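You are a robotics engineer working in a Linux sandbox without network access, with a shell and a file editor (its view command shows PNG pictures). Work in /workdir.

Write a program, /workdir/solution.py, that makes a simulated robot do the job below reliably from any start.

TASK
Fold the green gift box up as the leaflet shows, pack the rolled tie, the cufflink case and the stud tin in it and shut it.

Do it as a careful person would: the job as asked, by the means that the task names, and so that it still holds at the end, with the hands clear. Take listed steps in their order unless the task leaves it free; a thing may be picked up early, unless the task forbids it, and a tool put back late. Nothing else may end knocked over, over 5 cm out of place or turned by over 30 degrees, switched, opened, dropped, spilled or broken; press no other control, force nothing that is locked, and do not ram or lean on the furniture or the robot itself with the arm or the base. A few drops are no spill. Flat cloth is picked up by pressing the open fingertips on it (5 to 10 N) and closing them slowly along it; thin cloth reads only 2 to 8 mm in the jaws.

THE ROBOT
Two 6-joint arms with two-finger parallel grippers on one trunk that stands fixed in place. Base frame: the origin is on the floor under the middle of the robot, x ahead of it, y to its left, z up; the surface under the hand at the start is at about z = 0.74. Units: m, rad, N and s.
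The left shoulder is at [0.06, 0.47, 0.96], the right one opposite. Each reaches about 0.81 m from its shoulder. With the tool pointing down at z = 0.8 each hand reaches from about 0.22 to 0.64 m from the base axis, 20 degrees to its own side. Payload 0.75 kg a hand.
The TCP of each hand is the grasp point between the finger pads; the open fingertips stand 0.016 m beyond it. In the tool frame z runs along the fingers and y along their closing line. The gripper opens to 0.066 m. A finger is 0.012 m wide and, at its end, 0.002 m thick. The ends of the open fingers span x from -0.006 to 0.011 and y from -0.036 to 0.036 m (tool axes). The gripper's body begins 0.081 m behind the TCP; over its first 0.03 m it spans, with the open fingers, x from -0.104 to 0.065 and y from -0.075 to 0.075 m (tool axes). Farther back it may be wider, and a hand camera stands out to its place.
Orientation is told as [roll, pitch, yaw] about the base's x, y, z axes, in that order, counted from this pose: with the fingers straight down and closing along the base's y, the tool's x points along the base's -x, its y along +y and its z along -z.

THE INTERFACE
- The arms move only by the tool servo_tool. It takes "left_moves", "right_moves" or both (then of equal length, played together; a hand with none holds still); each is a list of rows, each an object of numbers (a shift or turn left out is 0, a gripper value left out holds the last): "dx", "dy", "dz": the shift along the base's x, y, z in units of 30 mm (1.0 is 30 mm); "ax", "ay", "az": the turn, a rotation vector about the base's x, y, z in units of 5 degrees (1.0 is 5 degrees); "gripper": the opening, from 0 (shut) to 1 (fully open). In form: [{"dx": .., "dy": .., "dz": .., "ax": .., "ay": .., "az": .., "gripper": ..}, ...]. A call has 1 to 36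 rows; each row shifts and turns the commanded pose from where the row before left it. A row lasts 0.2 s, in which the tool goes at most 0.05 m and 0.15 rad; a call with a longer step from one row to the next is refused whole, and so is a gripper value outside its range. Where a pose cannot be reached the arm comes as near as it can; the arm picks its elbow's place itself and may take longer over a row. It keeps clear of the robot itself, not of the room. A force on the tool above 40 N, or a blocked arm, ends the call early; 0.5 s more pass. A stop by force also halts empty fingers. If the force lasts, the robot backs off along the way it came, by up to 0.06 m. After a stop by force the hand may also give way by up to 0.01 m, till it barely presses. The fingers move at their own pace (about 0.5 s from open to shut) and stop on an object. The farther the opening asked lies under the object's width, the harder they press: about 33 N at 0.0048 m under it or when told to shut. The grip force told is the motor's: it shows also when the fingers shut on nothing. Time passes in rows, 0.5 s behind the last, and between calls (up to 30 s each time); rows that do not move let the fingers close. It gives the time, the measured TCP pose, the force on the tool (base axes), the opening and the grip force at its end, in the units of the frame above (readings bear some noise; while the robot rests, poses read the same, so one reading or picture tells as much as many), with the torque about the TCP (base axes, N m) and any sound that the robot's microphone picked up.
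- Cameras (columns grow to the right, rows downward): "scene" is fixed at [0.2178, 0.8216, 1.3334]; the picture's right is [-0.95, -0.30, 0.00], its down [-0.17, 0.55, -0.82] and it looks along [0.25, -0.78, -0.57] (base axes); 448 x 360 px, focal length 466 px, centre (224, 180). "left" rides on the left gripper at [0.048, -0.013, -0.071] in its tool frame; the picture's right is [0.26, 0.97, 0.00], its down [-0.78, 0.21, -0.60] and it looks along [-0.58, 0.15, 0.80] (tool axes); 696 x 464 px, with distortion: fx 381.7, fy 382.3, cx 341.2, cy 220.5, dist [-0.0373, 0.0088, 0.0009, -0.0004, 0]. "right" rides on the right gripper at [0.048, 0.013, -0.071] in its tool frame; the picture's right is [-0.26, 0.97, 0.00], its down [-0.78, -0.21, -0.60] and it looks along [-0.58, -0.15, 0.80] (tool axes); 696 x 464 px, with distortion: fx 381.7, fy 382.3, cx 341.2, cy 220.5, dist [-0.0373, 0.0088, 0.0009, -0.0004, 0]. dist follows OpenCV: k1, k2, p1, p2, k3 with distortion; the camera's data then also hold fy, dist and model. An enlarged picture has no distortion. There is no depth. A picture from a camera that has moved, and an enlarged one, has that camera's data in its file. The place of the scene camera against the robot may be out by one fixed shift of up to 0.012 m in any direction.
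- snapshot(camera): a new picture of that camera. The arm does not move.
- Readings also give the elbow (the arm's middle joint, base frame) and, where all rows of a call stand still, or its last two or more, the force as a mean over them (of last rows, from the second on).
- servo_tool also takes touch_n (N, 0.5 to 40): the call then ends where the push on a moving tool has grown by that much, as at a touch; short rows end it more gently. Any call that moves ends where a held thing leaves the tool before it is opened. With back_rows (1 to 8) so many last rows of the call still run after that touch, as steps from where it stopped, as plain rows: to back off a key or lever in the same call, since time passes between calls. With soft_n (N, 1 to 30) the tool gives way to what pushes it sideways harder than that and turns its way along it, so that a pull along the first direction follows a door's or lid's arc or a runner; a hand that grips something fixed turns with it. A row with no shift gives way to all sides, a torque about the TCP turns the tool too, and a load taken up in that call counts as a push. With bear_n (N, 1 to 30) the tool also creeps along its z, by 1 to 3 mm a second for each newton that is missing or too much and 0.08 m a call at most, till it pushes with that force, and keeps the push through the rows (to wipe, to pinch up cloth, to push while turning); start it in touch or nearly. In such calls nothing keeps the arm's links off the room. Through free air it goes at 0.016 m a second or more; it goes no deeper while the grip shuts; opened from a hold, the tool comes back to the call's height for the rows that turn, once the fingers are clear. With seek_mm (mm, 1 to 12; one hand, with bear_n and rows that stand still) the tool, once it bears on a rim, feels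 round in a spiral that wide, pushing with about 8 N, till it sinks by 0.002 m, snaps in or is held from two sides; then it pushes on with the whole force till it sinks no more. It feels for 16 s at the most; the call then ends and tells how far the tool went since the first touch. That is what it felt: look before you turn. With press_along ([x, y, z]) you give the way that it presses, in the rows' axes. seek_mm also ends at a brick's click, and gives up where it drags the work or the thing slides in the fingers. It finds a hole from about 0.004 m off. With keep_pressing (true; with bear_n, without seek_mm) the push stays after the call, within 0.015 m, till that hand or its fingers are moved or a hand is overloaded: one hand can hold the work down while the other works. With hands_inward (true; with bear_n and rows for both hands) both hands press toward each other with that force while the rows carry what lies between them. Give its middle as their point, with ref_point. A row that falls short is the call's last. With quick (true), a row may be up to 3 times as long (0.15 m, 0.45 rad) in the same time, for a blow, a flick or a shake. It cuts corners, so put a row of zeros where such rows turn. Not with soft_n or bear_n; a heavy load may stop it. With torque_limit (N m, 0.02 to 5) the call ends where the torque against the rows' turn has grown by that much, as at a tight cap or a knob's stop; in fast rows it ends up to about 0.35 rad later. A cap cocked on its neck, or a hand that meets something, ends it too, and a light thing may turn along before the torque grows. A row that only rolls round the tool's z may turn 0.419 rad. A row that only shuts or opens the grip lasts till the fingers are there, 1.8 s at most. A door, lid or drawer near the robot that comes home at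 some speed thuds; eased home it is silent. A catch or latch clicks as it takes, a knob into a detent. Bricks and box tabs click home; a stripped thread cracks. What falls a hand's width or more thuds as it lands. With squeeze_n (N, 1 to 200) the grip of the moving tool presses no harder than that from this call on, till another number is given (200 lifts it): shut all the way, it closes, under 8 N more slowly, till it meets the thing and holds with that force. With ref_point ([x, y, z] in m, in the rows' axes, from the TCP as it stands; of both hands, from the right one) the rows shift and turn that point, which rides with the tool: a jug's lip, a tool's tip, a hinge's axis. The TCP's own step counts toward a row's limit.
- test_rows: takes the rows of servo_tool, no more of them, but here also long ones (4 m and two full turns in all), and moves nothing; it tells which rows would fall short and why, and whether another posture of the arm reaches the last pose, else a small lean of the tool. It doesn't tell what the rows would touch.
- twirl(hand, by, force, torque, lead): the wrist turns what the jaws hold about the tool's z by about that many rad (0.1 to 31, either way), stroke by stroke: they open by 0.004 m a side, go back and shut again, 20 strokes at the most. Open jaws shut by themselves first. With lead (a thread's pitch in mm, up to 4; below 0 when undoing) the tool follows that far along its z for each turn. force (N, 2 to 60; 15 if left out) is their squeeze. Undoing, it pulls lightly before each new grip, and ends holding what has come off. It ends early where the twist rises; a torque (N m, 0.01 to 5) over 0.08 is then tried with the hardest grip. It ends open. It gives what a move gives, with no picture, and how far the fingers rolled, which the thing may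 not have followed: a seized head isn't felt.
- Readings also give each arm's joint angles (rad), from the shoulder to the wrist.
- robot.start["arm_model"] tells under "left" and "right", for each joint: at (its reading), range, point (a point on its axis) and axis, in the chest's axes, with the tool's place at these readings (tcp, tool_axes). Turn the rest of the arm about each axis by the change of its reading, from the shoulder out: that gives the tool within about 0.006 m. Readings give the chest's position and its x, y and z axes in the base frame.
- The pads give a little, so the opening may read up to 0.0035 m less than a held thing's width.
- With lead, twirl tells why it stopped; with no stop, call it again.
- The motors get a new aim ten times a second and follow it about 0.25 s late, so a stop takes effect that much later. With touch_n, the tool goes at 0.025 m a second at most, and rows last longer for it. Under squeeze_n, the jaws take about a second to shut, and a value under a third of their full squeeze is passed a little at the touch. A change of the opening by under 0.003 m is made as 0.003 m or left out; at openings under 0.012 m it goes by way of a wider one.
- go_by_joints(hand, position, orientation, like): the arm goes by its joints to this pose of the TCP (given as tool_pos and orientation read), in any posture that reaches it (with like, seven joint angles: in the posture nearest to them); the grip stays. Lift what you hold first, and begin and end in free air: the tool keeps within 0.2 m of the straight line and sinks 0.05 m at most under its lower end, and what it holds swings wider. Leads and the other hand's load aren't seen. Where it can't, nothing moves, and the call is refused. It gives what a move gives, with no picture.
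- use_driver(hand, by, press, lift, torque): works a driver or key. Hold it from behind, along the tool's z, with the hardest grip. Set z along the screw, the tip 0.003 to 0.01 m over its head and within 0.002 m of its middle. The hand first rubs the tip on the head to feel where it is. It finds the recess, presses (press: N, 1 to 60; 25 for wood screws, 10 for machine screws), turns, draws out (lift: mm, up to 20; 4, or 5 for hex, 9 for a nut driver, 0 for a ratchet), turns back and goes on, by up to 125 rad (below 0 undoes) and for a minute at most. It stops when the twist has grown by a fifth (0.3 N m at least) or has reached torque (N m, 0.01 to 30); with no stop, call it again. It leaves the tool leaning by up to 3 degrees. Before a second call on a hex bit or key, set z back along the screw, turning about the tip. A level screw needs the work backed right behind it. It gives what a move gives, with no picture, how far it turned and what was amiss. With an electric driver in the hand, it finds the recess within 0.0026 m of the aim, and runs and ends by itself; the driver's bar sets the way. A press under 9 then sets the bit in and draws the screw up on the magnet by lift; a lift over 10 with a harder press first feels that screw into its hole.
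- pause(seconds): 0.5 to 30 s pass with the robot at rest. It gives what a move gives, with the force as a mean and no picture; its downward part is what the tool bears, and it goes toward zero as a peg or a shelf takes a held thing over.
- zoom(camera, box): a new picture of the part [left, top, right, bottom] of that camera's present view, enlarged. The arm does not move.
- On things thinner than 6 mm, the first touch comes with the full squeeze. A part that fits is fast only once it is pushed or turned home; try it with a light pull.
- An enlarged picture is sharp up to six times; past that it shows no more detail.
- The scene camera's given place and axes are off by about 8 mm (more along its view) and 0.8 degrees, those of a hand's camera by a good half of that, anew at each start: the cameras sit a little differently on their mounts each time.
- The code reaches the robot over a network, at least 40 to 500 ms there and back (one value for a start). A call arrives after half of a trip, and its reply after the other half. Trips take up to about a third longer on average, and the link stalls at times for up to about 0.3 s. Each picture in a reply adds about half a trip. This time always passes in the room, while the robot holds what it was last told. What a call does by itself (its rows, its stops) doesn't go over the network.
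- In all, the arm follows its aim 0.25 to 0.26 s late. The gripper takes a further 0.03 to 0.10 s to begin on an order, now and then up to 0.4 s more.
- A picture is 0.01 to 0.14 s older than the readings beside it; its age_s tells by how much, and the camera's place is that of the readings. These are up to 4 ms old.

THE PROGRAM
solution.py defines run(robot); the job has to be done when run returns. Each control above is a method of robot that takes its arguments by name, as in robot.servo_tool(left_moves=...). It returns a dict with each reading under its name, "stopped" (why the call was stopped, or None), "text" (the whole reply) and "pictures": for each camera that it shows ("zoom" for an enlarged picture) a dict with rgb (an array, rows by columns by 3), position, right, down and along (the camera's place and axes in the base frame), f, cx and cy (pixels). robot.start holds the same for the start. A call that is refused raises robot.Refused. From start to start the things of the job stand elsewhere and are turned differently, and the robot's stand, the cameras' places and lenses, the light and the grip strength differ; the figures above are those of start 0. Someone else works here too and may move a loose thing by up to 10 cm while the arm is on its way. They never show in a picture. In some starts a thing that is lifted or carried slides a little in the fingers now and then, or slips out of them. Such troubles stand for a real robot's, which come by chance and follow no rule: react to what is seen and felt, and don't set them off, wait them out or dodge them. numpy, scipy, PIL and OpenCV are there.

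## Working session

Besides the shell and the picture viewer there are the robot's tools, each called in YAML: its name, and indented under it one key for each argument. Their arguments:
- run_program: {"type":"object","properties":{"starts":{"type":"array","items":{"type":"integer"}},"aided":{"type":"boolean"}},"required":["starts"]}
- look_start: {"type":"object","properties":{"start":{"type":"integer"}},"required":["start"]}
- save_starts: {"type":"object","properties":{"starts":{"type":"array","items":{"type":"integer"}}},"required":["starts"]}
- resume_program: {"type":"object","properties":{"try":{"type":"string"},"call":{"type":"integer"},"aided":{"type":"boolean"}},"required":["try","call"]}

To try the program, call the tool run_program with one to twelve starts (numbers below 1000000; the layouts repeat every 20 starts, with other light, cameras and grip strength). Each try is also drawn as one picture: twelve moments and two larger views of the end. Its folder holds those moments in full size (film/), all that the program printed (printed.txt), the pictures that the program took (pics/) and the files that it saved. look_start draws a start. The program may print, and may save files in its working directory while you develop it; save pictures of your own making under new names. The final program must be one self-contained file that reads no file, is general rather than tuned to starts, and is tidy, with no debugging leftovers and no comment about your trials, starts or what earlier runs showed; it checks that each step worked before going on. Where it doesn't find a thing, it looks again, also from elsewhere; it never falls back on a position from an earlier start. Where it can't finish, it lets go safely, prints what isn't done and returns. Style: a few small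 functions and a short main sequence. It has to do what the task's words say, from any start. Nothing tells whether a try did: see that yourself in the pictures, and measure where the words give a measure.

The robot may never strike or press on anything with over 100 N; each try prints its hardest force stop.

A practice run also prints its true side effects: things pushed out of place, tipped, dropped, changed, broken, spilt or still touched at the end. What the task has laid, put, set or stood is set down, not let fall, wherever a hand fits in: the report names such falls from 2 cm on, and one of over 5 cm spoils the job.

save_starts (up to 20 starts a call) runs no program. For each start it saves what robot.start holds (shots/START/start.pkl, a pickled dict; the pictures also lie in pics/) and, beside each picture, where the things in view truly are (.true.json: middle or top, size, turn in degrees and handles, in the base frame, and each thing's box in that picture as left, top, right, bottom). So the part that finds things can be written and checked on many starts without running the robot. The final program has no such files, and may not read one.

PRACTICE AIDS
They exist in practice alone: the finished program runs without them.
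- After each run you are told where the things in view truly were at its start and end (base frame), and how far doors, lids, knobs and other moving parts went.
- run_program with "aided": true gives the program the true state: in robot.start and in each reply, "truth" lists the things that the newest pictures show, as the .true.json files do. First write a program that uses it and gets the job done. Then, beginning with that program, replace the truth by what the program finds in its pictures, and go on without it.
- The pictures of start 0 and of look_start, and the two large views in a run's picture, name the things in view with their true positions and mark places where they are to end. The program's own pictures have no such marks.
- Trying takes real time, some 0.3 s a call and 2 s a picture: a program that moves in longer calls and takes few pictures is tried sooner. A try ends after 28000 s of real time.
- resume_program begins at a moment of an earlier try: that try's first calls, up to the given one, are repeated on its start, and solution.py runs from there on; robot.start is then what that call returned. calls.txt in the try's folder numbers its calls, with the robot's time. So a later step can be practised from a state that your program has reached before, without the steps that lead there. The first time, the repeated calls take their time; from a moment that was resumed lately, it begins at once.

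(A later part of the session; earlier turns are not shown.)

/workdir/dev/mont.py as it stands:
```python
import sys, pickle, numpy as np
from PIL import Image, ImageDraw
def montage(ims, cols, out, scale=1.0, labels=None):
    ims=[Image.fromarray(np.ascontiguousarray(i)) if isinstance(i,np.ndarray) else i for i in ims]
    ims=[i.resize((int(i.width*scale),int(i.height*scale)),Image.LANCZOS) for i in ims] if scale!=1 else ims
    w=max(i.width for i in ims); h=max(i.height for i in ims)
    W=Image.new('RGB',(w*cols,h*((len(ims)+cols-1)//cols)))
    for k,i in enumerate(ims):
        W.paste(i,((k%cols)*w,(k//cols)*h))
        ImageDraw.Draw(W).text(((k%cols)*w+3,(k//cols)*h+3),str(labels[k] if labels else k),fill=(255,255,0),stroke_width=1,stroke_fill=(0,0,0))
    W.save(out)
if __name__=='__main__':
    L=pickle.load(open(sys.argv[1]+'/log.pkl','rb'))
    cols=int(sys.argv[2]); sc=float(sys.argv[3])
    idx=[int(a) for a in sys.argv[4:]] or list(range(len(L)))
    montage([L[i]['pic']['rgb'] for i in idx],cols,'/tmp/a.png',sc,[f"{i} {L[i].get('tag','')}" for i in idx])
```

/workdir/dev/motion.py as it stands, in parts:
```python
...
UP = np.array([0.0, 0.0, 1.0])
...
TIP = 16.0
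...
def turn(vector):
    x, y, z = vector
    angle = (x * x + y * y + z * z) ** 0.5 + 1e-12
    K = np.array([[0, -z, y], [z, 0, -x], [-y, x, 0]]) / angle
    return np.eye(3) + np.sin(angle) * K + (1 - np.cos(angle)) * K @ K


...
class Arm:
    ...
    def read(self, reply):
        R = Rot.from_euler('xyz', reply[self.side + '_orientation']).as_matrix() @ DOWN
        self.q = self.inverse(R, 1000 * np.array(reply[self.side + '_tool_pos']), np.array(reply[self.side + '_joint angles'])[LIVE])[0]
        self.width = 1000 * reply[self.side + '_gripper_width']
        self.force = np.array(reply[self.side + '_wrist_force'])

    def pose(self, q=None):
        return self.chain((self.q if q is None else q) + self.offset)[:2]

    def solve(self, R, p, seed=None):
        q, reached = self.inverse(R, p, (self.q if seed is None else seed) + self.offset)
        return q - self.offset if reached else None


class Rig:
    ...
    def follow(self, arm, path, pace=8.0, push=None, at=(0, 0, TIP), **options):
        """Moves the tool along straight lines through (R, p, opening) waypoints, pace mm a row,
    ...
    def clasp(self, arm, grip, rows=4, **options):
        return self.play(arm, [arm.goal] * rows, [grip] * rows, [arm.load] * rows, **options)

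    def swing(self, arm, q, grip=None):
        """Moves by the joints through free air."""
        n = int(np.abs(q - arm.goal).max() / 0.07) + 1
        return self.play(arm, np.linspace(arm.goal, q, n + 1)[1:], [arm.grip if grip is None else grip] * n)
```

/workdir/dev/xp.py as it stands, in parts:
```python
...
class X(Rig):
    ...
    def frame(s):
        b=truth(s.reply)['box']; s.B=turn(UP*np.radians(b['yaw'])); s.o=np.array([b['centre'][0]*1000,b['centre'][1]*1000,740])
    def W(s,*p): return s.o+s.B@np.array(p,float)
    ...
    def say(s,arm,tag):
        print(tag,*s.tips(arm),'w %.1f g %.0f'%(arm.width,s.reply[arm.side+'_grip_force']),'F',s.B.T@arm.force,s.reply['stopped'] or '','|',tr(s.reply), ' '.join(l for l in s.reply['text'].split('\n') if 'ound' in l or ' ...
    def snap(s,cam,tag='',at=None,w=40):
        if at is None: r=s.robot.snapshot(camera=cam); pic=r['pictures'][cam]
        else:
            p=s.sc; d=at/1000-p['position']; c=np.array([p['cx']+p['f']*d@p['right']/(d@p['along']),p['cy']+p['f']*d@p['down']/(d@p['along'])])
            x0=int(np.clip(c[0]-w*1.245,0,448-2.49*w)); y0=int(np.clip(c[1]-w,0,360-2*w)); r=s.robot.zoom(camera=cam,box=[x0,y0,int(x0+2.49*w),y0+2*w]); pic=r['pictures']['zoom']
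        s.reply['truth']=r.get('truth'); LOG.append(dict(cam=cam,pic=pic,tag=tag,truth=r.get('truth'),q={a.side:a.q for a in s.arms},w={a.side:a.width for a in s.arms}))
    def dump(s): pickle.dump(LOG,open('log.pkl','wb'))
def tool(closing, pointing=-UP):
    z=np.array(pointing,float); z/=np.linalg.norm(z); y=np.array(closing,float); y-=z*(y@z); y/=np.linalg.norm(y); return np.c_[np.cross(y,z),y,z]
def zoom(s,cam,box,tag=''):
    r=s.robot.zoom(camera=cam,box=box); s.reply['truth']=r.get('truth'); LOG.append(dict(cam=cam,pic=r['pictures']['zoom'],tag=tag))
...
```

run_program:
  starts: [18]
  aided: true

```text
start 18: the program ran to its end; ended at 96 s after 60 calls; force stops 0; side effects: none; picture: runs/017_start18/film.png
truly, at the start (base frame, m): green gift box middle [0.387, 0.006, 0.741], turned -13.0 degrees; rolled tie middle [0.572, -0.323, 0.757], turned 171.0 degrees; green gift box inside top [0.387, 0.007, 0.743], turned -13.0 degrees; cufflink case middle [0.317, -0.36, 0.753], turned 135.0 degrees; stud tin middle [0.565, -0.128, 0.751], turned -126.0 degrees; green gift box left side middle [0.274, 0.033, 0.741], turned to 0.0 degrees (shut 90.0, open 0.0); green gift box left front ear middle [0.25, -0.072, 0.741], turned to -0.0 degrees (shut 90.0, open 0.0); green gift box left back ear middle [0.299, 0.135, 0.741], turned to 0.0 degrees (shut 90.0, open 0.0); green gift box inner wall middle [0.35, -0.15, 0.741], turned to 0.0 degrees (shut 90.0, open 0.0); green gift box front wall middle [0.362, -0.097, 0.741], turned to -0.0 degrees (shut 90.0, open 0.0); green gift box back wall middle [0.411, 0.109, 0.741], turned to -0.0 degrees (shut 90.0, open 0.0); green gift box wall top middle [0.356, -0.124, 0.741],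 turned to -0.0 degrees (shut 90.0, open 0.0); green gift box right side middle [0.499, -0.021, 0.741], turned to 0.0 degrees (shut 90.0, open 0.0); green gift box left lid wing middle [0.333, 0.234, 0.741], turned to 0.0 degrees (shut 90.0, open 0.0); green gift box right front ear middle [0.474, -0.125, 0.741], turned to -0.0 degrees (shut 90.0, open 0.0); green gift box lid middle [0.434, 0.207, 0.741], turned to 0.0 degrees (shut 90.0, open 0.0)
truly, at the end (base frame, m): green gift box middle [0.381, 0.006, 0.742], turned -15.0 degrees; rolled tie middle [0.572, -0.323, 0.757], turned 171.0 degrees; green gift box inside top [0.382, 0.007, 0.743], turned -15.0 degrees; cufflink case middle [0.317, -0.36, 0.753], turned 135.0 degrees; stud tin middle [0.565, -0.128, 0.751], turned -126.0 degrees; green gift box right side middle [0.493, -0.024, 0.742], turned to 0.0 degrees (shut 90.0, open 0.0); green gift box right front ear middle [0.466, -0.128, 0.742], turned to 0.0 degrees (shut 90.0, open 0.0); green gift box front wall middle [0.355, -0.097, 0.742], turned to 0.0 degrees (shut 90.0, open 0.0); green gift box wall top middle [0.348, -0.123, 0.742], turned to -0.0 degrees (shut 90.0, open 0.0); green gift box inner wall middle [0.341, -0.149, 0.742], turned to -0.0 degrees (shut 90.0, open 0.0); green gift box right back ear middle [0.52, 0.078, 0.742], turned to 0.0 degrees (shut 90.0, open 0.0); green gift box back wall middle [0.408, 0.108, 0.741], turned to -0.0 degrees (shut 90.0, open 0.0); green gift box left side middle [0.269, 0.035, 0.742], turned to 0.0 degrees (shut 90.0, open 0.0); green gift box right lid wing middle [0.536, 0.182, 0.742], turned to 0.0 degrees (shut 90.0, open 0.0); green gift box left lid wing middle [0.332, 0.235, 0.742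], turned to 0.0 degrees (shut 90.0, open 0.0); green gift box left back ear middle [0.296, 0.136, 0.742], turned to 0.0 degrees (shut 90.0, open 0.0)
truly, parts that move: green gift box left side turns from 90 (shut) to 0 (open) degrees: 0 at the start, 0 to 0 on the way, 0 at the end; green gift box left front ear turns from 90 (shut) to 0 (open) degrees: -0 at the start, -0 to -0 on the way, 0 at the end; green gift box left back ear turns from 90 (shut) to 0 (open) degrees: 0 at the start, 0 to 0 on the way, 0 at the end; green gift box inner wall turns from 90 (shut) to 0 (open) degrees: 0 at the start, 0 to 0 on the way, -0 at the end; green gift box front wall turns from 90 (shut) to 0 (open) degrees: -0 at the start, -0 to -0 on the way, 0 at the end; green gift box back wall turns from 90 (shut) to 0 (open) degrees: -0 at the start, -0 to -0 on the way, -0 at the end; green gift box wall top turns from 90 (shut) to 0 (open) degrees: -0 at the start, -0 to -0 on the way, -0 at the end; green gift box right side turns from 90 (shut) to 0 (open) degrees: 0 at the start, 0 to 14 on the way, 0 at the end
```

```bash
cd /workdir; cat runs/017_start18/out.txt
```

```text
--- 3 12
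near [145.1 -55.4   2.3] [ 79.2 -55.9   5.7] w 66.0 g 0 F [ -8.9 -11.9   3.4]  | box [0.387, 0.006, 0.741] -13.0 tilt 0  
down [145.3 -56.4   0.2] [ 79.6 -56.6   2.9] w 65.7 g 0 F [12.3 14.3 22.1]  | box [0.387, 0.006, 0.741] -13.0 tilt 0  
squeezed [140.3 -56.6   0.2] [ 80.1 -56.6   3. ] w 60.3 g 2 F [5.1 5.7 9.6]  | box [0.387, 0.006, 0.741] -13.0 tilt 0  
rolled [126.2 -55.7   9.5] [ 81.  -56.4   3.3] w 45.6 g 0 F [ 4.7 11.9 11.4]  | box [0.388, 0.006, 0.742] -13.0 tilt 0  
--- 5 12
near [144.  -55.9   1.8] [ 78.3 -56.2   5.3] w 65.8 g 0 F [ -9.9 -16.9   2.6]  | box [0.385, 0.006, 0.742] -14.0 tilt 0  
down [144.4 -55.9   0.1] [ 79.2 -56.2   3. ] w 65.3 g 0 F [ 8.2 10.8 21.3]  | box [0.385, 0.006, 0.741] -14.0 tilt 0  
squeezed [140.6 -55.5   0.4] [ 79.4 -55.8   3.2] w 61.3 g 4 F [11.4 13.8  9.4]  | box [0.386, 0.006, 0.741] -14.0 tilt 0  
rolled [120.7 -55.6   8. ] [ 86.6 -55.9   3.3] w 34.5 g 0 F [-1.3  0.3  4.3]  | box [0.389, 0.005, 0.742] -13.0 tilt 0  
--- 7 15
near [144.1 -58.5   0.2] [ 78.7 -58.6   3.7] w 65.5 g 0 F [-4.1 -3.5  5.2]  | box [0.383, 0.006, 0.742] -14.0 tilt 0  
down [144.6 -58.3  -0.1] [ 81.3 -57.3   3.1] w 63.4 g 0 F [ -9.4 -11.8  22.2]  | box [0.383, 0.006, 0.742] -14.0 tilt 0  
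squeezed [141.  -58.    0.3] [ 83.3 -57.3   2.9] w 57.8 g 6 F [12.2 11.4 12.3]  | box [0.384, 0.006, 0.741] -14.0 tilt 0  
rolled [139.9 -57.7  11.3] [ 83.1 -57.4   3.2] w 57.4 g 5 F [11.1 13.8 10.6]  | box [0.384, 0.006, 0.741] -14.0 tilt 0 RS=12.4 
held [139.6 -57.7  11.5] [ 83.1 -57.5   3.3] w 57.1 g 6 F [ 8.8 11.5  9.4]  | box [0.384, 0.006, 0.741] -14.0 tilt 0 RS=12.5 
held [139.5 -57.7  11.5] [ 83.  -57.5   3.3] w 57.1 g 6 F [ 9.6 10.6  9.3]  | box [0.384, 0.006, 0.741] -14.0 tilt 0 RS=12.5 
held [139.5 -57.9  11.5] [ 83.  -57.5   3.3] w 57.1 g 6 F [ 9.   9.8 10.4]  | box [0.384, 0.006, 0.741] -14.0 tilt 0 RS=12.5 
--- 10 18
near [144.6 -57.3   1.4] [ 78.7 -57.5   4.8] w 66.0 g 0 F [1.4 4.  4.1]  | box [0.382, 0.006, 0.742] -14.0 tilt 0  
down [145.1 -57.5  -0.1] [ 80.1 -57.7   2.8] w 65.1 g 0 F [-3.3 -4.1 26. ]  | box [0.382, 0.006, 0.741] -14.0 tilt 0  
squeezed [140.4 -57.2   0.1] [ 81.4 -57.5   2.9] w 59.1 g 10 F [ 9.6  9.8 16.4]  | box [0.383, 0.006, 0.741] -14.0 tilt 0  
rolled [139.5 -57.7  11.5] [ 81.8 -57.9   3.1] w 58.3 g 10 F [ 1.7 -0.1 14.5]  | box [0.383, 0.006, 0.741] -14.0 tilt 0 RS=13.9 
held [139.6 -57.7  11.5] [ 81.9 -58.    3.1] w 58.3 g 10 F [ 1.7 -2.  14.1]  | box [0.383, 0.006, 0.741] -14.0 tilt 0 RS=14.0 
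held [139.5 -57.7  11.5] [ 81.8 -58.    3.1] w 58.3 g 9 F [ 1.3 -2.8 13.2]  | box [0.383, 0.006, 0.741] -14.0 tilt 0 RS=14.0 
held [139.5 -57.7  11.5] [ 81.8 -58.    3.1] w 58.3 g 9 F [ 2.  -2.2 13.4]  | box [0.383, 0.006, 0.741] -14.0 tilt 0 RS=14.0 
--- 14 22
near [144.3 -56.4   1.4] [ 78.4 -56.1   5. ] w 66.0 g 0 F [1.4 2.5 3.9]  | box [0.382, 0.006, 0.742] -14.0 tilt 0  
down [144.6 -56.5  -0.2] [ 79.9 -56.4   2.6] w 64.8 g 0 F [-0.9 -0.4 30.1]  | box [0.382, 0.006, 0.741] -14.0 tilt 0  
squeezed [140.3 -56.7   0.4] [ 81.  -56.7   2.9] w 59.4 g 12 F [-0.6 -4.4 16.4]  | box [0.383, 0.006, 0.741] -14.0 tilt 0  
rolled [139.3 -56.8  11.8] [ 81.1 -56.9   3.3] w 58.8 g 11 F [10.4 13.7 16.5]  | box [0.383, 0.006, 0.741] -14.0 tilt 0 RS=13.8 
held [139.2 -56.8  11.9] [ 81.  -56.9   3.4] w 58.8 g 11 F [10.  12.1 15.7]  | box [0.383, 0.006, 0.741] -14.0 tilt 0 RS=13.9 
held [139.2 -56.9  11.9] [ 81.  -57.    3.4] w 58.8 g 11 F [ 9.4 11.4 16.9]  | box [0.383, 0.006, 0.741] -14.0 tilt 0 RS=14.0 
held [139.1 -56.9  11.9] [ 81.  -57.    3.4] w 58.7 g 11 F [ 9.5 10.2 17.1]  | box [0.383, 0.006, 0.741] -14.0 tilt 0 RS=14.0 
```

```bash
cd /workdir
cat > solution.py <<'E'
import sys; sys.path.insert(0,'/workdir/dev')
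from xp import *
def run(robot):
    r=X(robot); a=r.right
    r.follow(r.left,[(r.left.pose()[0],np.array([330,300,1000.]),66)],pace=30)
    def P(phi,w,inner=-13,z=3,grip=None):
        Q=turn(axis*np.radians(phi)); R=Q@tool(-out); f=np.sign(R[:,1]@out)
        return R,H+out*inner+UP*z-R@[0,-f*w/2,TIP],w if grip is None else grip
    def E(th): return np.array([48*np.cos(np.radians(th))+12,48*np.sin(np.radians(th))-2])
    try:
        sq,N=13,20
        r.frame(); u,v,_=r.B.T; out=u; H=r.W(91.5,-55,0); axis=np.cross(out,UP)
        R,p,_=P(-3,66,z=40); r.swing(a,a.solve(R,p),66)
        r.follow(a,[P(-3,66,z=6)]); r.say(a,'near')
        r.follow(a,[P(-3,66)],pace=3,push=-UP*N,at=(0,15,TIP)); r.snap('right','down'); r.say(a,'down')
        r.follow(a,[P(-3,60,grip=0)],pace=30,push=-UP*N,at=(0,15,TIP),squeeze_n=sq); r.clasp(a,0); r.say(a,'squeezed')
        for th in (15,30,42):
            e=E(th); phi=np.degrees(np.arctan2(e[1],e[0]))
            r.follow(a,[P(phi,np.linalg.norm(e),grip=0)],pace=5,push=-UP*N,at=(0,30,TIP)); r.say(a,'rolled')
        r.follow(a,[P(phi,66)],pace=5,push=-UP*N,at=(0,30,TIP)); r.say(a,'opened')
        r.follow(a,[P(0,66)],pace=6,push=-UP*N,at=(0,30,TIP)); r.snap('right','back'); r.say(a,'back')
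        for phi,w in ((0,56),(6,50),(10,42),(14,32),(18,22),(20,17),(24,16)):
            r.follow(a,[P(phi,w)],pace=4,push=-UP*N,at=(0,w/2,TIP)); r.say(a,f'close {phi} {w}')
        r.snap('scene','over',H)
        r.follow(a,[P(15,45)],pace=4,push=-UP*N,at=(0,22,TIP)); r.say(a,f'opened')
        r.follow(a,[P(10,45),P(0,45,z=70)],pace=8); r.snap('right'); r.say(a,'up')
        r.reply=robot.pause(seconds=20); r.snap('right'); r.say(a,'later'); r.snap('scene','done',H)
    finally: r.dump()
E
```

```text
(no output)
```

run_program:
  starts: [18]
  aided: true

```text
start 18: the program ran to its end; ended at 63 s after 27 calls; force stops 0; side effects: none; picture: runs/018_start18/film.png
truly, at the start (base frame, m): green gift box middle [0.387, 0.006, 0.741], turned -13.0 degrees; rolled tie middle [0.572, -0.323, 0.757], turned 171.0 degrees; green gift box inside top [0.387, 0.007, 0.743], turned -13.0 degrees; cufflink case middle [0.317, -0.36, 0.753], turned 135.0 degrees; stud tin middle [0.565, -0.128, 0.751], turned -126.0 degrees; green gift box left side middle [0.274, 0.033, 0.741], turned to 0.0 degrees (shut 90.0, open 0.0); green gift box left front ear middle [0.25, -0.072, 0.741], turned to -0.0 degrees (shut 90.0, open 0.0); green gift box left back ear middle [0.299, 0.135, 0.741], turned to 0.0 degrees (shut 90.0, open 0.0); green gift box inner wall middle [0.35, -0.15, 0.741], turned to 0.0 degrees (shut 90.0, open 0.0); green gift box front wall middle [0.362, -0.097, 0.741], turned to -0.0 degrees (shut 90.0, open 0.0); green gift box back wall middle [0.411, 0.109, 0.741], turned to -0.0 degrees (shut 90.0, open 0.0); green gift box wall top middle [0.356, -0.124, 0.741], turned to -0.0 degrees (shut 90.0, open 0.0);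 green gift box right side middle [0.499, -0.021, 0.741], turned to 0.0 degrees (shut 90.0, open 0.0); green gift box left lid wing middle [0.333, 0.234, 0.741], turned to 0.0 degrees (shut 90.0, open 0.0); green gift box right front ear middle [0.474, -0.125, 0.741], turned to -0.0 degrees (shut 90.0, open 0.0); green gift box lid middle [0.434, 0.207, 0.741], turned to 0.0 degrees (shut 90.0, open 0.0)
truly, at the end (base frame, m): green gift box middle [0.38, 0.005, 0.742], turned -15.0 degrees; rolled tie middle [0.572, -0.323, 0.757], turned 171.0 degrees; green gift box inside top [0.38, 0.007, 0.743], turned -15.0 degrees; cufflink case middle [0.317, -0.36, 0.753], turned 135.0 degrees; stud tin middle [0.565, -0.128, 0.751], turned -126.0 degrees; green gift box right side middle [0.492, -0.024, 0.744], turned to 6.4 degrees (shut 90.0, open 0.0); green gift box right front ear middle [0.464, -0.128, 0.744], turned to 0.0 degrees (shut 90.0, open 0.0); green gift box front wall middle [0.353, -0.097, 0.742], turned to 0.1 degrees (shut 90.0, open 0.0); green gift box wall top middle [0.346, -0.123, 0.742], turned to -0.0 degrees (shut 90.0, open 0.0); green gift box right back ear middle [0.518, 0.078, 0.744], turned to 0.0 degrees (shut 90.0, open 0.0); green gift box inner wall middle [0.339, -0.15, 0.742], turned to -0.0 degrees (shut 90.0, open 0.0); green gift box back wall middle [0.407, 0.108, 0.742], turned to -0.0 degrees (shut 90.0, open 0.0); green gift box left side middle [0.268, 0.035, 0.742], turned to 0.0 degrees (shut 90.0, open 0.0); green gift box left front ear middle [0.241, -0.069, 0.742], turned to 0.0 degrees (shut 90.0, open 0.0); green gift box right lid wing middle [0.535, 0.181, 0.742], turned to 0.0 degrees (shut 90.0, open 0.0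); green gift box left lid wing middle [0.331, 0.235, 0.742], turned to 0.0 degrees (shut 90.0, open 0.0)
truly, parts that move: green gift box left side turns from 90 (shut) to 0 (open) degrees: 0 at the start, 0 to 0 on the way, 0 at the end; green gift box left front ear turns from 90 (shut) to 0 (open) degrees: -0 at the start, -0 to -0 on the way, 0 at the end; green gift box left back ear turns from 90 (shut) to 0 (open) degrees: 0 at the start, 0 to 0 on the way, 0 at the end; green gift box inner wall turns from 90 (shut) to 0 (open) degrees: 0 at the start, 0 to 0 on the way, -0 at the end; green gift box front wall turns from 90 (shut) to 0 (open) degrees: -0 at the start, -0 to 0.1 on the way, 0.1 at the end; green gift box back wall turns from 90 (shut) to 0 (open) degrees: -0 at the start, -0 to -0 on the way, -0 at the end; green gift box wall top turns from 90 (shut) to 0 (open) degrees: -0 at the start, -0 to -0 on the way, -0 at the end; green gift box right side turns from 90 (shut) to 0 (open) degrees: 0 at the start, 0 to 15 on the way, 6.4 at the end
```

```bash
cd /workdir; cat runs/018_start18/out.txt; python3 dev/mont.py runs/018_start18 3 0.7
```

```text
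near [146.5 -54.9   1.9] [ 80.6 -54.9   4.9] w 66.0 g 0 F [2.9 4.3 2.4]  | box [0.387, 0.006, 0.741] -13.0 tilt 0  
down [145.2 -55.9   0.1] [ 79.9 -55.6   2.9] w 65.3 g 0 F [ 2.8  4.8 25.8]  | box [0.386, 0.005, 0.741] -14.0 tilt 0  
squeezed [137.1 -58.    0.3] [ 81.3 -58.2   3. ] w 55.8 g 12 F [ 9.1 11.7 17.2]  | box [0.385, 0.005, 0.742] -14.0 tilt 0  
rolled [135.4 -58.4  12.7] [ 81.  -58.6   3.2] w 55.2 g 10 F [12.3 15.7 14.8]  | box [0.385, 0.005, 0.741] -14.0 tilt 0 RS=15.0 
rolled [100.8 -59.7   8.5] [ 88.2 -60.    3.6] w 13.5 g 0 F [-3.3 -1.8 10. ]  | box [0.387, 0.003, 0.742] -14.0 tilt 0 RS=5.4 
rolled [ 93.8 -61.    3.3] [ 93.8 -61.    3.3] w 0.0 g 1 F [ 5.6 14.3  6.5]  | box [0.39, 0.001, 0.742] -13.0 tilt 0 RS=5.4 
opened [138.5 -63.2  37.1] [ 84.9 -63.5   3.8] w 63.1 g 0 F [ 5.9  3.3 12.5]  | box [0.384, 0.003, 0.742] -14.0 tilt 0 RS=5.4 
back [150.  -63.2   3.3] [ 85.  -63.4   3. ] w 65.0 g 0 F [ -4.3 -13.8  22.6]  | box [0.383, 0.003, 0.742] -14.0 tilt 0 RS=5.4 
close 0 56 [139.5 -63.1   2.5] [ 85.1 -63.1   2.8] w 54.4 g 0 F [13.6 10.8 16.7]  | box [0.383, 0.003, 0.742] -14.0 tilt 0 RS=5.4 
close 6 50 [134.8 -63.2   8.6] [ 85.2 -63.2   3.2] w 49.9 g 0 F [13.  11.7 17.4]  | box [0.383, 0.003, 0.742] -14.0 tilt 0 RS=6.4 
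close 10 42 [124.2 -63.1  10.1] [ 85.  -63.2   3.2] w 39.8 g 0 F [11.2 10.4 15.9]  | box [0.383, 0.003, 0.742] -14.0 tilt 0 RS=6.4 
close 14 32 [113.9 -63.2  10.6] [ 85.  -63.3   3.4] w 29.8 g 0 F [ 9.5 11.2 15.7]  | box [0.383, 0.003, 0.742] -14.0 tilt 0 RS=6.4 
close 18 22 [103.8 -63.2   9.6] [ 85.  -63.3   3.5] w 19.8 g 0 F [ 9.9  9.9 15.4]  | box [0.383, 0.003, 0.742] -14.0 tilt 0 RS=6.4 
close 20 17 [ 98.7 -63.4   8.6] [ 85.1 -63.5   3.7] w 14.4 g 0 F [ 7.8  5.1 15. ]  | box [0.383, 0.003, 0.742] -14.0 tilt 0 RS=6.4 
close 24 16 [ 97.5 -63.2   9.1] [ 84.7 -63.2   3.5] w 13.9 g 0 F [10.7 11.1 15.8]  | box [0.383, 0.003, 0.742] -14.0 tilt 0 RS=6.4 
opened [124.  -62.8  14.2] [ 82.1 -63.3   3.2] w 43.3 g 0 F [ -4.8 -13.8  25.6]  | box [0.381, 0.004, 0.742] -15.0 tilt 0 RS=6.4 
up [123.1 -55.6  69.8] [ 78.1 -55.7  70.1] w 45.0 g 0 F [-11.8 -16.9   0.4]  | box [0.38, 0.005, 0.742] -15.0 tilt 0 RS=6.4 
later [123.1 -55.6  69.8] [ 78.1 -55.7  70.1] w 45.0 g 0 F [-11.8 -16.9   0.4]  | box [0.38, 0.005, 0.742] -15.0 tilt 0 RS=6.4 
```

```bash
cd /workdir; python3 - <<'E'
s=open('solution.py').read()
s=s.replace("for th in (15,30,42):","for th in (12,15,18,21,24,27,30,34,38,42):")
s=s.replace("r.say(a,'rolled')","r.say(a,'rolled'); r.zoom('right',[140,90,320,210],str(th))\n            if a.width<45: return")
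open('solution.py','w').write(s)
E
```

```text
(no output)
```

run_program:
  starts: [18]
  aided: true

```text
start 18: the program ran to its end; ended at 24 s after 17 calls; force stops 0; side effects: gift box is still touched; picture: runs/019_start18/film.png
truly, at the start (base frame, m): green gift box middle [0.387, 0.006, 0.741], turned -13.0 degrees; rolled tie middle [0.572, -0.323, 0.757], turned 171.0 degrees; green gift box inside top [0.387, 0.007, 0.743], turned -13.0 degrees; cufflink case middle [0.317, -0.36, 0.753], turned 135.0 degrees; stud tin middle [0.565, -0.128, 0.751], turned -126.0 degrees; green gift box left side middle [0.274, 0.033, 0.741], turned to 0.0 degrees (shut 90.0, open 0.0); green gift box left front ear middle [0.25, -0.072, 0.741], turned to -0.0 degrees (shut 90.0, open 0.0); green gift box left back ear middle [0.299, 0.135, 0.741], turned to 0.0 degrees (shut 90.0, open 0.0); green gift box inner wall middle [0.35, -0.15, 0.741], turned to 0.0 degrees (shut 90.0, open 0.0); green gift box front wall middle [0.362, -0.097, 0.741], turned to -0.0 degrees (shut 90.0, open 0.0); green gift box back wall middle [0.411, 0.109, 0.741], turned to -0.0 degrees (shut 90.0, open 0.0); green gift box wall top middle [0.356, -0.124, 0.741], turned to -0.0 degrees (shut 90.0, open 0.0); green gift box right side middle [0.499, -0.021, 0.741], turned to 0.0 degrees (shut 90.0, open 0.0); green gift box left lid wing middle [0.333, 0.234, 0.741], turned to 0.0 degrees (shut 90.0, open 0.0); green gift box right front ear middle [0.474, -0.125, 0.741], turned to -0.0 degrees (shut 90.0, open 0.0); green gift box lid middle [0.434, 0.207, 0.741], turned to 0.0 degrees (shut 90.0, open 0.0)
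truly, at the end (base frame, m): green gift box middle [0.393, 0.001, 0.742], turned -12.0 degrees; rolled tie middle [0.572, -0.323, 0.757], turned 171.0 degrees; green gift box inside top [0.394, 0.003, 0.743], turned -12.0 degrees; cufflink case middle [0.317, -0.36, 0.753], turned 135.0 degrees; stud tin middle [0.565, -0.128, 0.751], turned -126.0 degrees; green gift box right front ear middle [0.484, -0.128, 0.744], turned to 0.0 degrees (shut 90.0, open 0.0); green gift box right side middle [0.506, -0.023, 0.744], turned to 5.4 degrees (shut 90.0, open 0.0); green gift box front wall middle [0.371, -0.102, 0.742], turned to 0.0 degrees (shut 90.0, open 0.0); green gift box wall top middle [0.365, -0.129, 0.742], turned to -0.0 degrees (shut 90.0, open 0.0); green gift box inner wall middle [0.36, -0.155, 0.742], turned to -0.0 degrees (shut 90.0, open 0.0); green gift box right back ear middle [0.528, 0.08, 0.744], turned to 0.0 degrees (shut 90.0, open 0.0); green gift box back wall middle [0.416, 0.105, 0.742], turned to 0.0 degrees (shut 90.0, open 0.0); green gift box left front ear middle [0.258, -0.079, 0.742], turned to 0.0 degrees (shut 90.0, open 0.0); green gift box left side middle [0.28, 0.026, 0.742], turned to 0.0 degrees (shut 90.0, open 0.0); green gift box left back ear middle [0.303, 0.129, 0.742], turned to 0.0 degrees (shut 90.0, open 0.0); green gift box right lid wing middle [0.54, 0.184, 0.742], turned to 0.0 degrees (shut 90.0, open 0.0)
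truly, parts that move: green gift box left side turns from 90 (shut) to 0 (open) degrees: 0 at the start, 0 to 0 on the way, 0 at the end; green gift box left front ear turns from 90 (shut) to 0 (open) degrees: -0 at the start, -0 to -0 on the way, 0 at the end; green gift box left back ear turns from 90 (shut) to 0 (open) degrees: 0 at the start, 0 to 0 on the way, 0 at the end; green gift box inner wall turns from 90 (shut) to 0 (open) degrees: 0 at the start, 0 to 0 on the way, -0 at the end; green gift box front wall turns from 90 (shut) to 0 (open) degrees: -0 at the start, -0 to -0 on the way, 0 at the end; green gift box back wall turns from 90 (shut) to 0 (open) degrees: -0 at the start, -0 to -0 on the way, 0 at the end; green gift box wall top turns from 90 (shut) to 0 (open) degrees: -0 at the start, -0 to -0 on the way, -0 at the end; green gift box right side turns from 90 (shut) to 0 (open) degrees: 0 at the start, 0 to 21.8 on the way, 5.4 at the end
```

```bash
cd /workdir; cat runs/019_start18/out.txt; python3 dev/mont.py runs/019_start18 4 0.55
```

```text
near [146.2 -54.7   2.6] [ 80.2 -54.8   5.6] w 66.0 g 0 F [ -9.3 -12.5   3.3]  | box [0.387, 0.006, 0.741] -13.0 tilt 0  
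down [145.3 -55.5   0.3] [ 80.4 -55.1   2.9] w 65.0 g 0 F [-2.6 -4.8 23.4]  | box [0.387, 0.006, 0.741] -13.0 tilt 0  
squeezed [139.1 -55.7   0.3] [ 80.5 -55.1   3. ] w 58.7 g 12 F [13.7 17.6 15.5]  | box [0.387, 0.006, 0.742] -13.0 tilt 0  
rolled [137.7 -56.1  11.2] [ 80.  -55.5   3.3] w 58.2 g 10 F [10.8 17.3 15.3]  | box [0.386, 0.006, 0.741] -13.0 tilt 0 RS=13.2 
rolled [136.8 -56.3  13.6] [ 79.8 -55.8   3.3] w 57.9 g 12 F [10.6 16.  15.4]  | box [0.386, 0.006, 0.741] -13.0 tilt 0 RS=16.2 
rolled [136.4 -56.2  16.1] [ 80.  -55.7   3.5] w 57.8 g 11 F [11.3 15.8 13.8]  | box [0.386, 0.006, 0.741] -13.0 tilt 0 RS=19.0 
rolled [135.5 -56.2  18.2] [ 80.  -55.7   3.4] w 57.4 g 10 F [10.9 17.2 15.3]  | box [0.386, 0.005, 0.741] -13.0 tilt 0 RS=21.7 
rolled [ 99.6 -57.2   6. ] [ 91.1 -57.3   3.4] w 8.9 g 0 F [-1.4  1.6 10.8]  | box [0.391, 0.003, 0.742] -13.0 tilt 0 RS=5.4 
```

View /tmp/a.png

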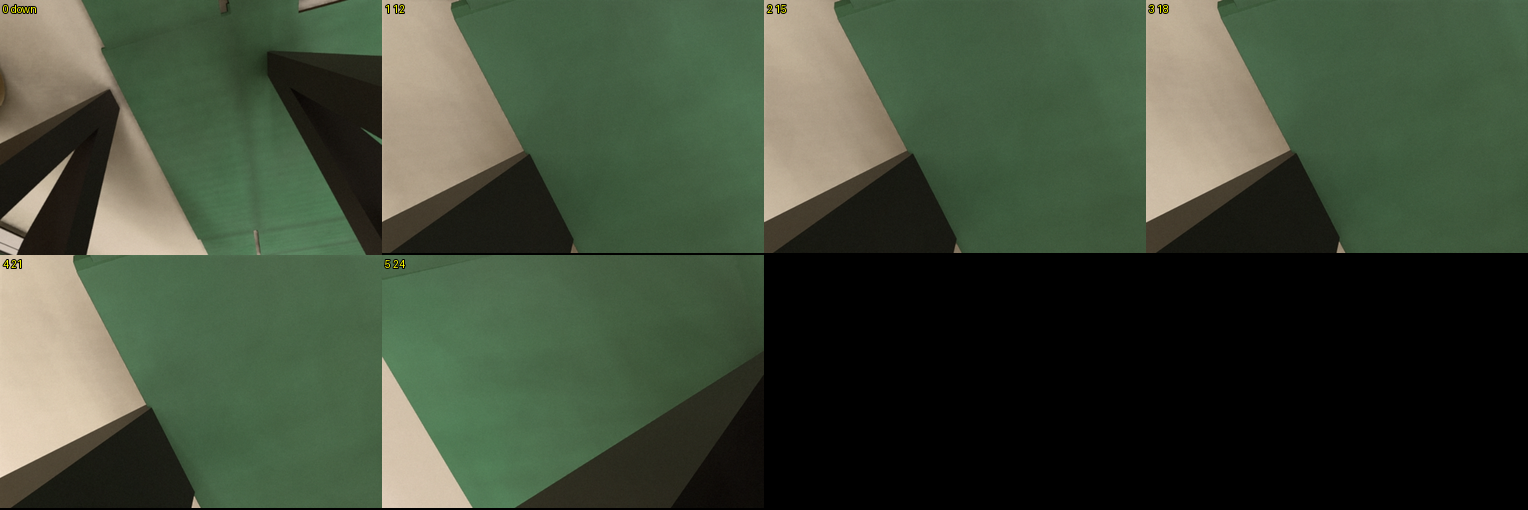

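```bash
cd /workdir; cut -c1-170 runs/009_start18/printed.txt | grep -v "^ *right\|^ *left" | tail -22; echo; cut -c1-170 runs/010_start18/printed.txt | tail -40
```

```text
    tip [   1.5 -206.1  103.2] box [0.388, 0.004, 0.741] -13.0 tilt 0  [0.7, -1.6, -0.2]
    tip [  -2.8 -208.2   31.3] box [0.388, 0.004, 0.741] -13.0 tilt 0  [-0.2, -1.1, -0.6]
    tip [  -3.1 -207.9    3.9] box [0.388, 0.005, 0.741] -13.0 tilt 0  [-1.6, 2.0, -1.0]
    tip [   3.1 -196.3    3.8] box [0.391, 0.0, 0.741] -13.0 tilt 0  [-7.1, 10.4, 18.0]
    tip [   5.2 -191.2    3.8] box [0.391, 0.0, 0.741] -13.0 tilt 0  [-7.9, 12.0, 18.9]
    tip [   6.5 -188.3    3.9] box [0.393, 0.002, 0.741] -13.0 tilt 0  [-8.1, 12.8, 21.5]
    tip [   7.  -185.3    3.9] box [0.395, 0.005, 0.741] -14.0 tilt 0  [-5.5, 11.3, 18.5]
    tip [   5.9 -182.2    3.8] box [0.396, 0.007, 0.741] -14.0 tilt 0  [-4.4, 11.6, 17.6]
    tip [   5.9 -179.     4.1] box [0.398, 0.011, 0.741] -14.0 tilt 0  [-3.9, 11.0, 18.3]
    tip [   1.7 -177.5    4.3] box [0.398, 0.011, 0.741] -14.0 tilt 0  [-3.4, 10.6, 17.8]
    tip [  -1.6 -177.3    4.4] box [0.398, 0.011, 0.741] -14.0 tilt 0  [-3.4, 10.8, 18.3]
    tip [  -2.  -177.1    6.8] box [0.398, 0.011, 0.741] -14.0 tilt 0  [-4.3, 10.4, 18.6]
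    tip [  -2.3 -176.6   12.1] box [0.398, 0.011, 0.741] -14.0 tilt 0 FW=1.2 WT=2.3 IW=2.2 [-2.3, 9.3, 19.2]
    tip [  -2.3 -175.5   17.5] box [0.398, 0.011, 0.741] -14.0 tilt 0 FW=1.2 WT=5.4 IW=5.4 [-3.4, 9.9, 18.0]

 right t 34.5 cmd [ 0.3518 -0.1469  0.8191] err mm [ -3.7  -8.7 -15.1] deg [ 0.2 -0.1 -0.1] F [-1.7, -9.5, -7.3] w 0.066 
     box [0.399, 0.011, 0.741] -14.0 tilt 0 FW=3.3 WT=9.2 IW=8.9
 right t 35.9 cmd [ 0.3525 -0.1439  0.8271] err mm [ -4.   -9.3 -15.5] deg [ 0.2 -0.1 -0.1] F [-5.4, -11.9, -6.2] w 0.066 
     box [0.399, 0.011, 0.741] -14.0 tilt 0 FW=6.3 WT=10.8 IW=10.2
 right t 37.3 cmd [ 0.3535 -0.1401  0.8351] err mm [ -4.1  -8.6 -14.2] deg [ 0.3 -0.2  0.1] F [-4.2, -10.2, -5.8] w 0.066 
     box [0.399, 0.011, 0.741] -14.0 tilt 0 FW=9.5 WT=13.5 IW=12.8
 right t 38.7 cmd [ 0.3547 -0.1352  0.8431] err mm [ -4.1  -7.6 -14.1] deg [ 0.3 -0.3  0.2] F [-3.6, -9.7, -5.7] w 0.066 
     box [0.399, 0.011, 0.741] -14.0 tilt 0 FW=11.1 WT=20.3 IW=14.5
 right t 40.1 cmd [ 0.3561 -0.1294  0.8511] err mm [ -3.4  -3.8 -12.3] deg [ 0.8 -0.7  0.6] F [0.0, -1.3, -6.9] w 0.066 
     box [0.399, 0.011, 0.741] -14.0 tilt 0 WT=3.6 IW=-1.5
 right t 44.0 cmd [ 0.344  -0.1779  0.8411] err mm [-0.6  0.9 -6.6] deg [ 1.1 -1.   0.4] F [6.6, 4.8, -8.7] w 0.066 
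     box [0.399, 0.011, 0.741] -14.0 tilt 0 WT=3.6 IW=-1.5
 right t 46.7 cmd [ 0.344  -0.1779  0.8161] err mm [0.4 0.9 4.5] deg [ 1.8 -2.5  0.6] F [-0.5, 0.6, 4.5] w 0.066 
     box [0.399, 0.01, 0.741] -14.0 tilt 0 WT=3.6 IW=-1.5
 right t 48.7 cmd [ 0.3469 -0.1663  0.8191] err mm [-1.1 -0.8  2.8] deg [ 1.9 -2.4  0.8] F [-5.9, -4.4, 4.8] w 0.066 
     box [0.399, 0.01, 0.741] -14.0 tilt 0 WT=3.6 IW=-1.5
 right t 50.3 cmd [ 0.3498 -0.1546  0.8221] err mm [-1.  -0.7  3.3] deg [ 1.8 -2.4  0.8] F [-5.3, -4.2, 5.2] w 0.066 
     box [0.399, 0.01, 0.741] -14.0 tilt 0 WT=3.6 IW=-1.5
 right t 51.9 cmd [ 0.3528 -0.143   0.8251] err mm [-0.9 -1.6  2.9] deg [ 1.8 -2.4  0.8] F [-5.1, -4.8, 4.4] w 0.066 
     box [0.399, 0.01, 0.741] -14.0 tilt 0 WT=3.6 IW=-1.5
 right t 53.4 cmd [ 0.3557 -0.1313  0.8281] err mm [-0.8 -1.3  3.2] deg [ 1.8 -2.4  0.7] F [-6.1, -4.1, 4.3] w 0.066 
     box [0.399, 0.01, 0.741] -14.0 tilt 0 WT=3.6 IW=-1.5
 right t 55.0 cmd [ 0.3586 -0.1197  0.8311] err mm [-0.5 -1.3  3.6] deg [ 1.8 -2.3  0.6] F [-5.9, -3.9, 4.6] w 0.066 
     box [0.399, 0.01, 0.741] -14.0 tilt 0 WT=3.6 IW=-1.5
 right t 56.7 cmd [ 0.3615 -0.108   0.8341] err mm [-0.9 -2.2  2.5] deg [ 1.8 -2.3  0.5] F [-6.8, -5.3, 4.4] w 0.066 
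     box [0.399, 0.01, 0.741] -14.0 tilt 0 WT=3.6 IW=-1.5
 right t 58.4 cmd [ 0.3644 -0.0964  0.8371] err mm [-1.2 -2.2  3.3] deg [ 1.8 -2.3  0.6] F [-6.2, -6.2, 3.6] w 0.066 
     box [0.399, 0.01, 0.741] -14.0 tilt 0 WT=3.6 IW=-1.5
 right t 62.7 cmd [ 0.3498 -0.1546  0.8371] err mm [-1.3  0.3 -6.2] deg [ 1.  -1.1  0.5] F [7.1, 6.0, -6.5] w 0.066 
     box [0.399, 0.009, 0.741] -14.0 tilt 0 WT=3.6 IW=-1.5
```

```bash
cd /workdir; cat > solution.py <<'E'
import sys; sys.path.insert(0,'/workdir/dev')
from xp import *
def run(robot):
    r=X(robot); a=r.right
    r.follow(r.left,[(r.left.pose()[0],np.array([330,300,1000.]),66)],pace=30)
    def P(phi,w,inner=-13,z=3,grip=None):
        Q=turn(axis*np.radians(phi)); R=Q@tool(-out); f=np.sign(R[:,1]@out)
        return R,H+out*inner+UP*z-R@[0,-f*w/2,TIP],w if grip is None else grip
    try:
        sq,N=14,22
        r.frame(); u,v,_=r.B.T; out=u; H=r.W(91.5,-55,0); axis=np.cross(out,UP)
        R,p,_=P(-3,66,z=40); r.swing(a,a.solve(R,p),66)
        r.follow(a,[P(-3,66,z=6)]); r.say(a,'near')
        for phis in ((8,13.5),(8,12,14,16,18),(8,12,14,16,18,21,24),(8,16,24)):
            r.follow(a,[P(-3,66)],pace=3,push=-UP*N,at=(0,15,TIP)); r.snap('right','down'); r.say(a,'down')
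            r.follow(a,[P(-3,59,grip=0)],pace=30,push=-UP*N,at=(0,15,TIP),squeeze_n=sq); r.clasp(a,0); r.say(a,'squeezed')
            for phi in phis:
                r.follow(a,[P(phi,a.width,grip=0)],pace=4,push=-UP*N,at=(0,30,TIP)); r.say(a,f'rolled {phi}')
                if a.width<30: break
            r.follow(a,[P(phi,66)],pace=5,push=-UP*N,at=(0,30,TIP)); r.say(a,'opened')
    finally: r.dump()
E
```

```text
(no output)
```

run_program:
  starts: [18]
  aided: true

```text
start 18: the program ran to its end; ended at 74 s after 40 calls; force stops 0; side effects: gift box is still touched; gift box right side is still touched; picture: runs/020_start18/film.png
truly, at the start (base frame, m): green gift box middle [0.387, 0.006, 0.741], turned -13.0 degrees; rolled tie middle [0.572, -0.323, 0.757], turned 171.0 degrees; green gift box inside top [0.387, 0.007, 0.743], turned -13.0 degrees; cufflink case middle [0.317, -0.36, 0.753], turned 135.0 degrees; stud tin middle [0.565, -0.128, 0.751], turned -126.0 degrees; green gift box left side middle [0.274, 0.033, 0.741], turned to 0.0 degrees (shut 90.0, open 0.0); green gift box left front ear middle [0.25, -0.072, 0.741], turned to -0.0 degrees (shut 90.0, open 0.0); green gift box left back ear middle [0.299, 0.135, 0.741], turned to 0.0 degrees (shut 90.0, open 0.0); green gift box inner wall middle [0.35, -0.15, 0.741], turned to 0.0 degrees (shut 90.0, open 0.0); green gift box front wall middle [0.362, -0.097, 0.741], turned to -0.0 degrees (shut 90.0, open 0.0); green gift box back wall middle [0.411, 0.109, 0.741], turned to -0.0 degrees (shut 90.0, open 0.0); green gift box wall top middle [0.356, -0.124, 0.741], turned to -0.0 degrees (shut 90.0, open 0.0); green gift box right side middle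 [0.499, -0.021, 0.741], turned to 0.0 degrees (shut 90.0, open 0.0); green gift box left lid wing middle [0.333, 0.234, 0.741], turned to 0.0 degrees (shut 90.0, open 0.0); green gift box right front ear middle [0.474, -0.125, 0.741], turned to -0.0 degrees (shut 90.0, open 0.0); green gift box lid middle [0.434, 0.207, 0.741], turned to 0.0 degrees (shut 90.0, open 0.0)
truly, at the end (base frame, m): green gift box middle [0.383, 0.006, 0.742], turned -15.0 degrees; rolled tie middle [0.572, -0.323, 0.757], turned 171.0 degrees; green gift box inside top [0.384, 0.008, 0.743], turned -15.0 degrees; cufflink case middle [0.317, -0.36, 0.753], turned 135.0 degrees; stud tin middle [0.565, -0.128, 0.751], turned -126.0 degrees; green gift box right front ear middle [0.467, -0.127, 0.746], turned to -0.0 degrees (shut 90.0, open 0.0); green gift box right side middle [0.495, -0.023, 0.746], turned to 10.0 degrees (shut 90.0, open 0.0); green gift box front wall middle [0.356, -0.096, 0.742], turned to 0.0 degrees (shut 90.0, open 0.0); green gift box wall top middle [0.349, -0.123, 0.742], turned to -0.0 degrees (shut 90.0, open 0.0); green gift box inner wall middle [0.342, -0.149, 0.742], turned to -0.0 degrees (shut 90.0, open 0.0); green gift box right back ear middle [0.521, 0.079, 0.746], turned to 0.0 degrees (shut 90.0, open 0.0); green gift box back wall middle [0.41, 0.108, 0.742], turned to 0.0 degrees (shut 90.0, open 0.0); green gift box left side middle [0.271, 0.035, 0.742], turned to 0.0 degrees (shut 90.0, open 0.0); green gift box right lid wing middle [0.538, 0.182, 0.742], turned to 0.2 degrees (shut 90.0, open 0.0); green gift box left lid wing middle [0.334, 0.235, 0.742], turned to 0.0 degrees (shut 90.0, open 0.0); green gift box left back ear middle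 [0.298, 0.137, 0.742], turned to 0.0 degrees (shut 90.0, open 0.0)
truly, parts that move: green gift box left side turns from 90 (shut) to 0 (open) degrees: 0 at the start, 0 to 0 on the way, 0 at the end; green gift box left front ear turns from 90 (shut) to 0 (open) degrees: -0 at the start, -0 to 0.2 on the way, 0.2 at the end; green gift box left back ear turns from 90 (shut) to 0 (open) degrees: 0 at the start, 0 to 0 on the way, 0 at the end; green gift box inner wall turns from 90 (shut) to 0 (open) degrees: 0 at the start, 0 to 0 on the way, -0 at the end; green gift box front wall turns from 90 (shut) to 0 (open) degrees: -0 at the start, -0 to 0.3 on the way, 0 at the end; green gift box back wall turns from 90 (shut) to 0 (open) degrees: -0 at the start, -0 to -0 on the way, 0 at the end; green gift box wall top turns from 90 (shut) to 0 (open) degrees: -0 at the start, -0 to -0 on the way, -0 at the end; green gift box right side turns from 90 (shut) to 0 (open) degrees: 0 at the start, 0 to 41.4 on the way, 10 at the end
```

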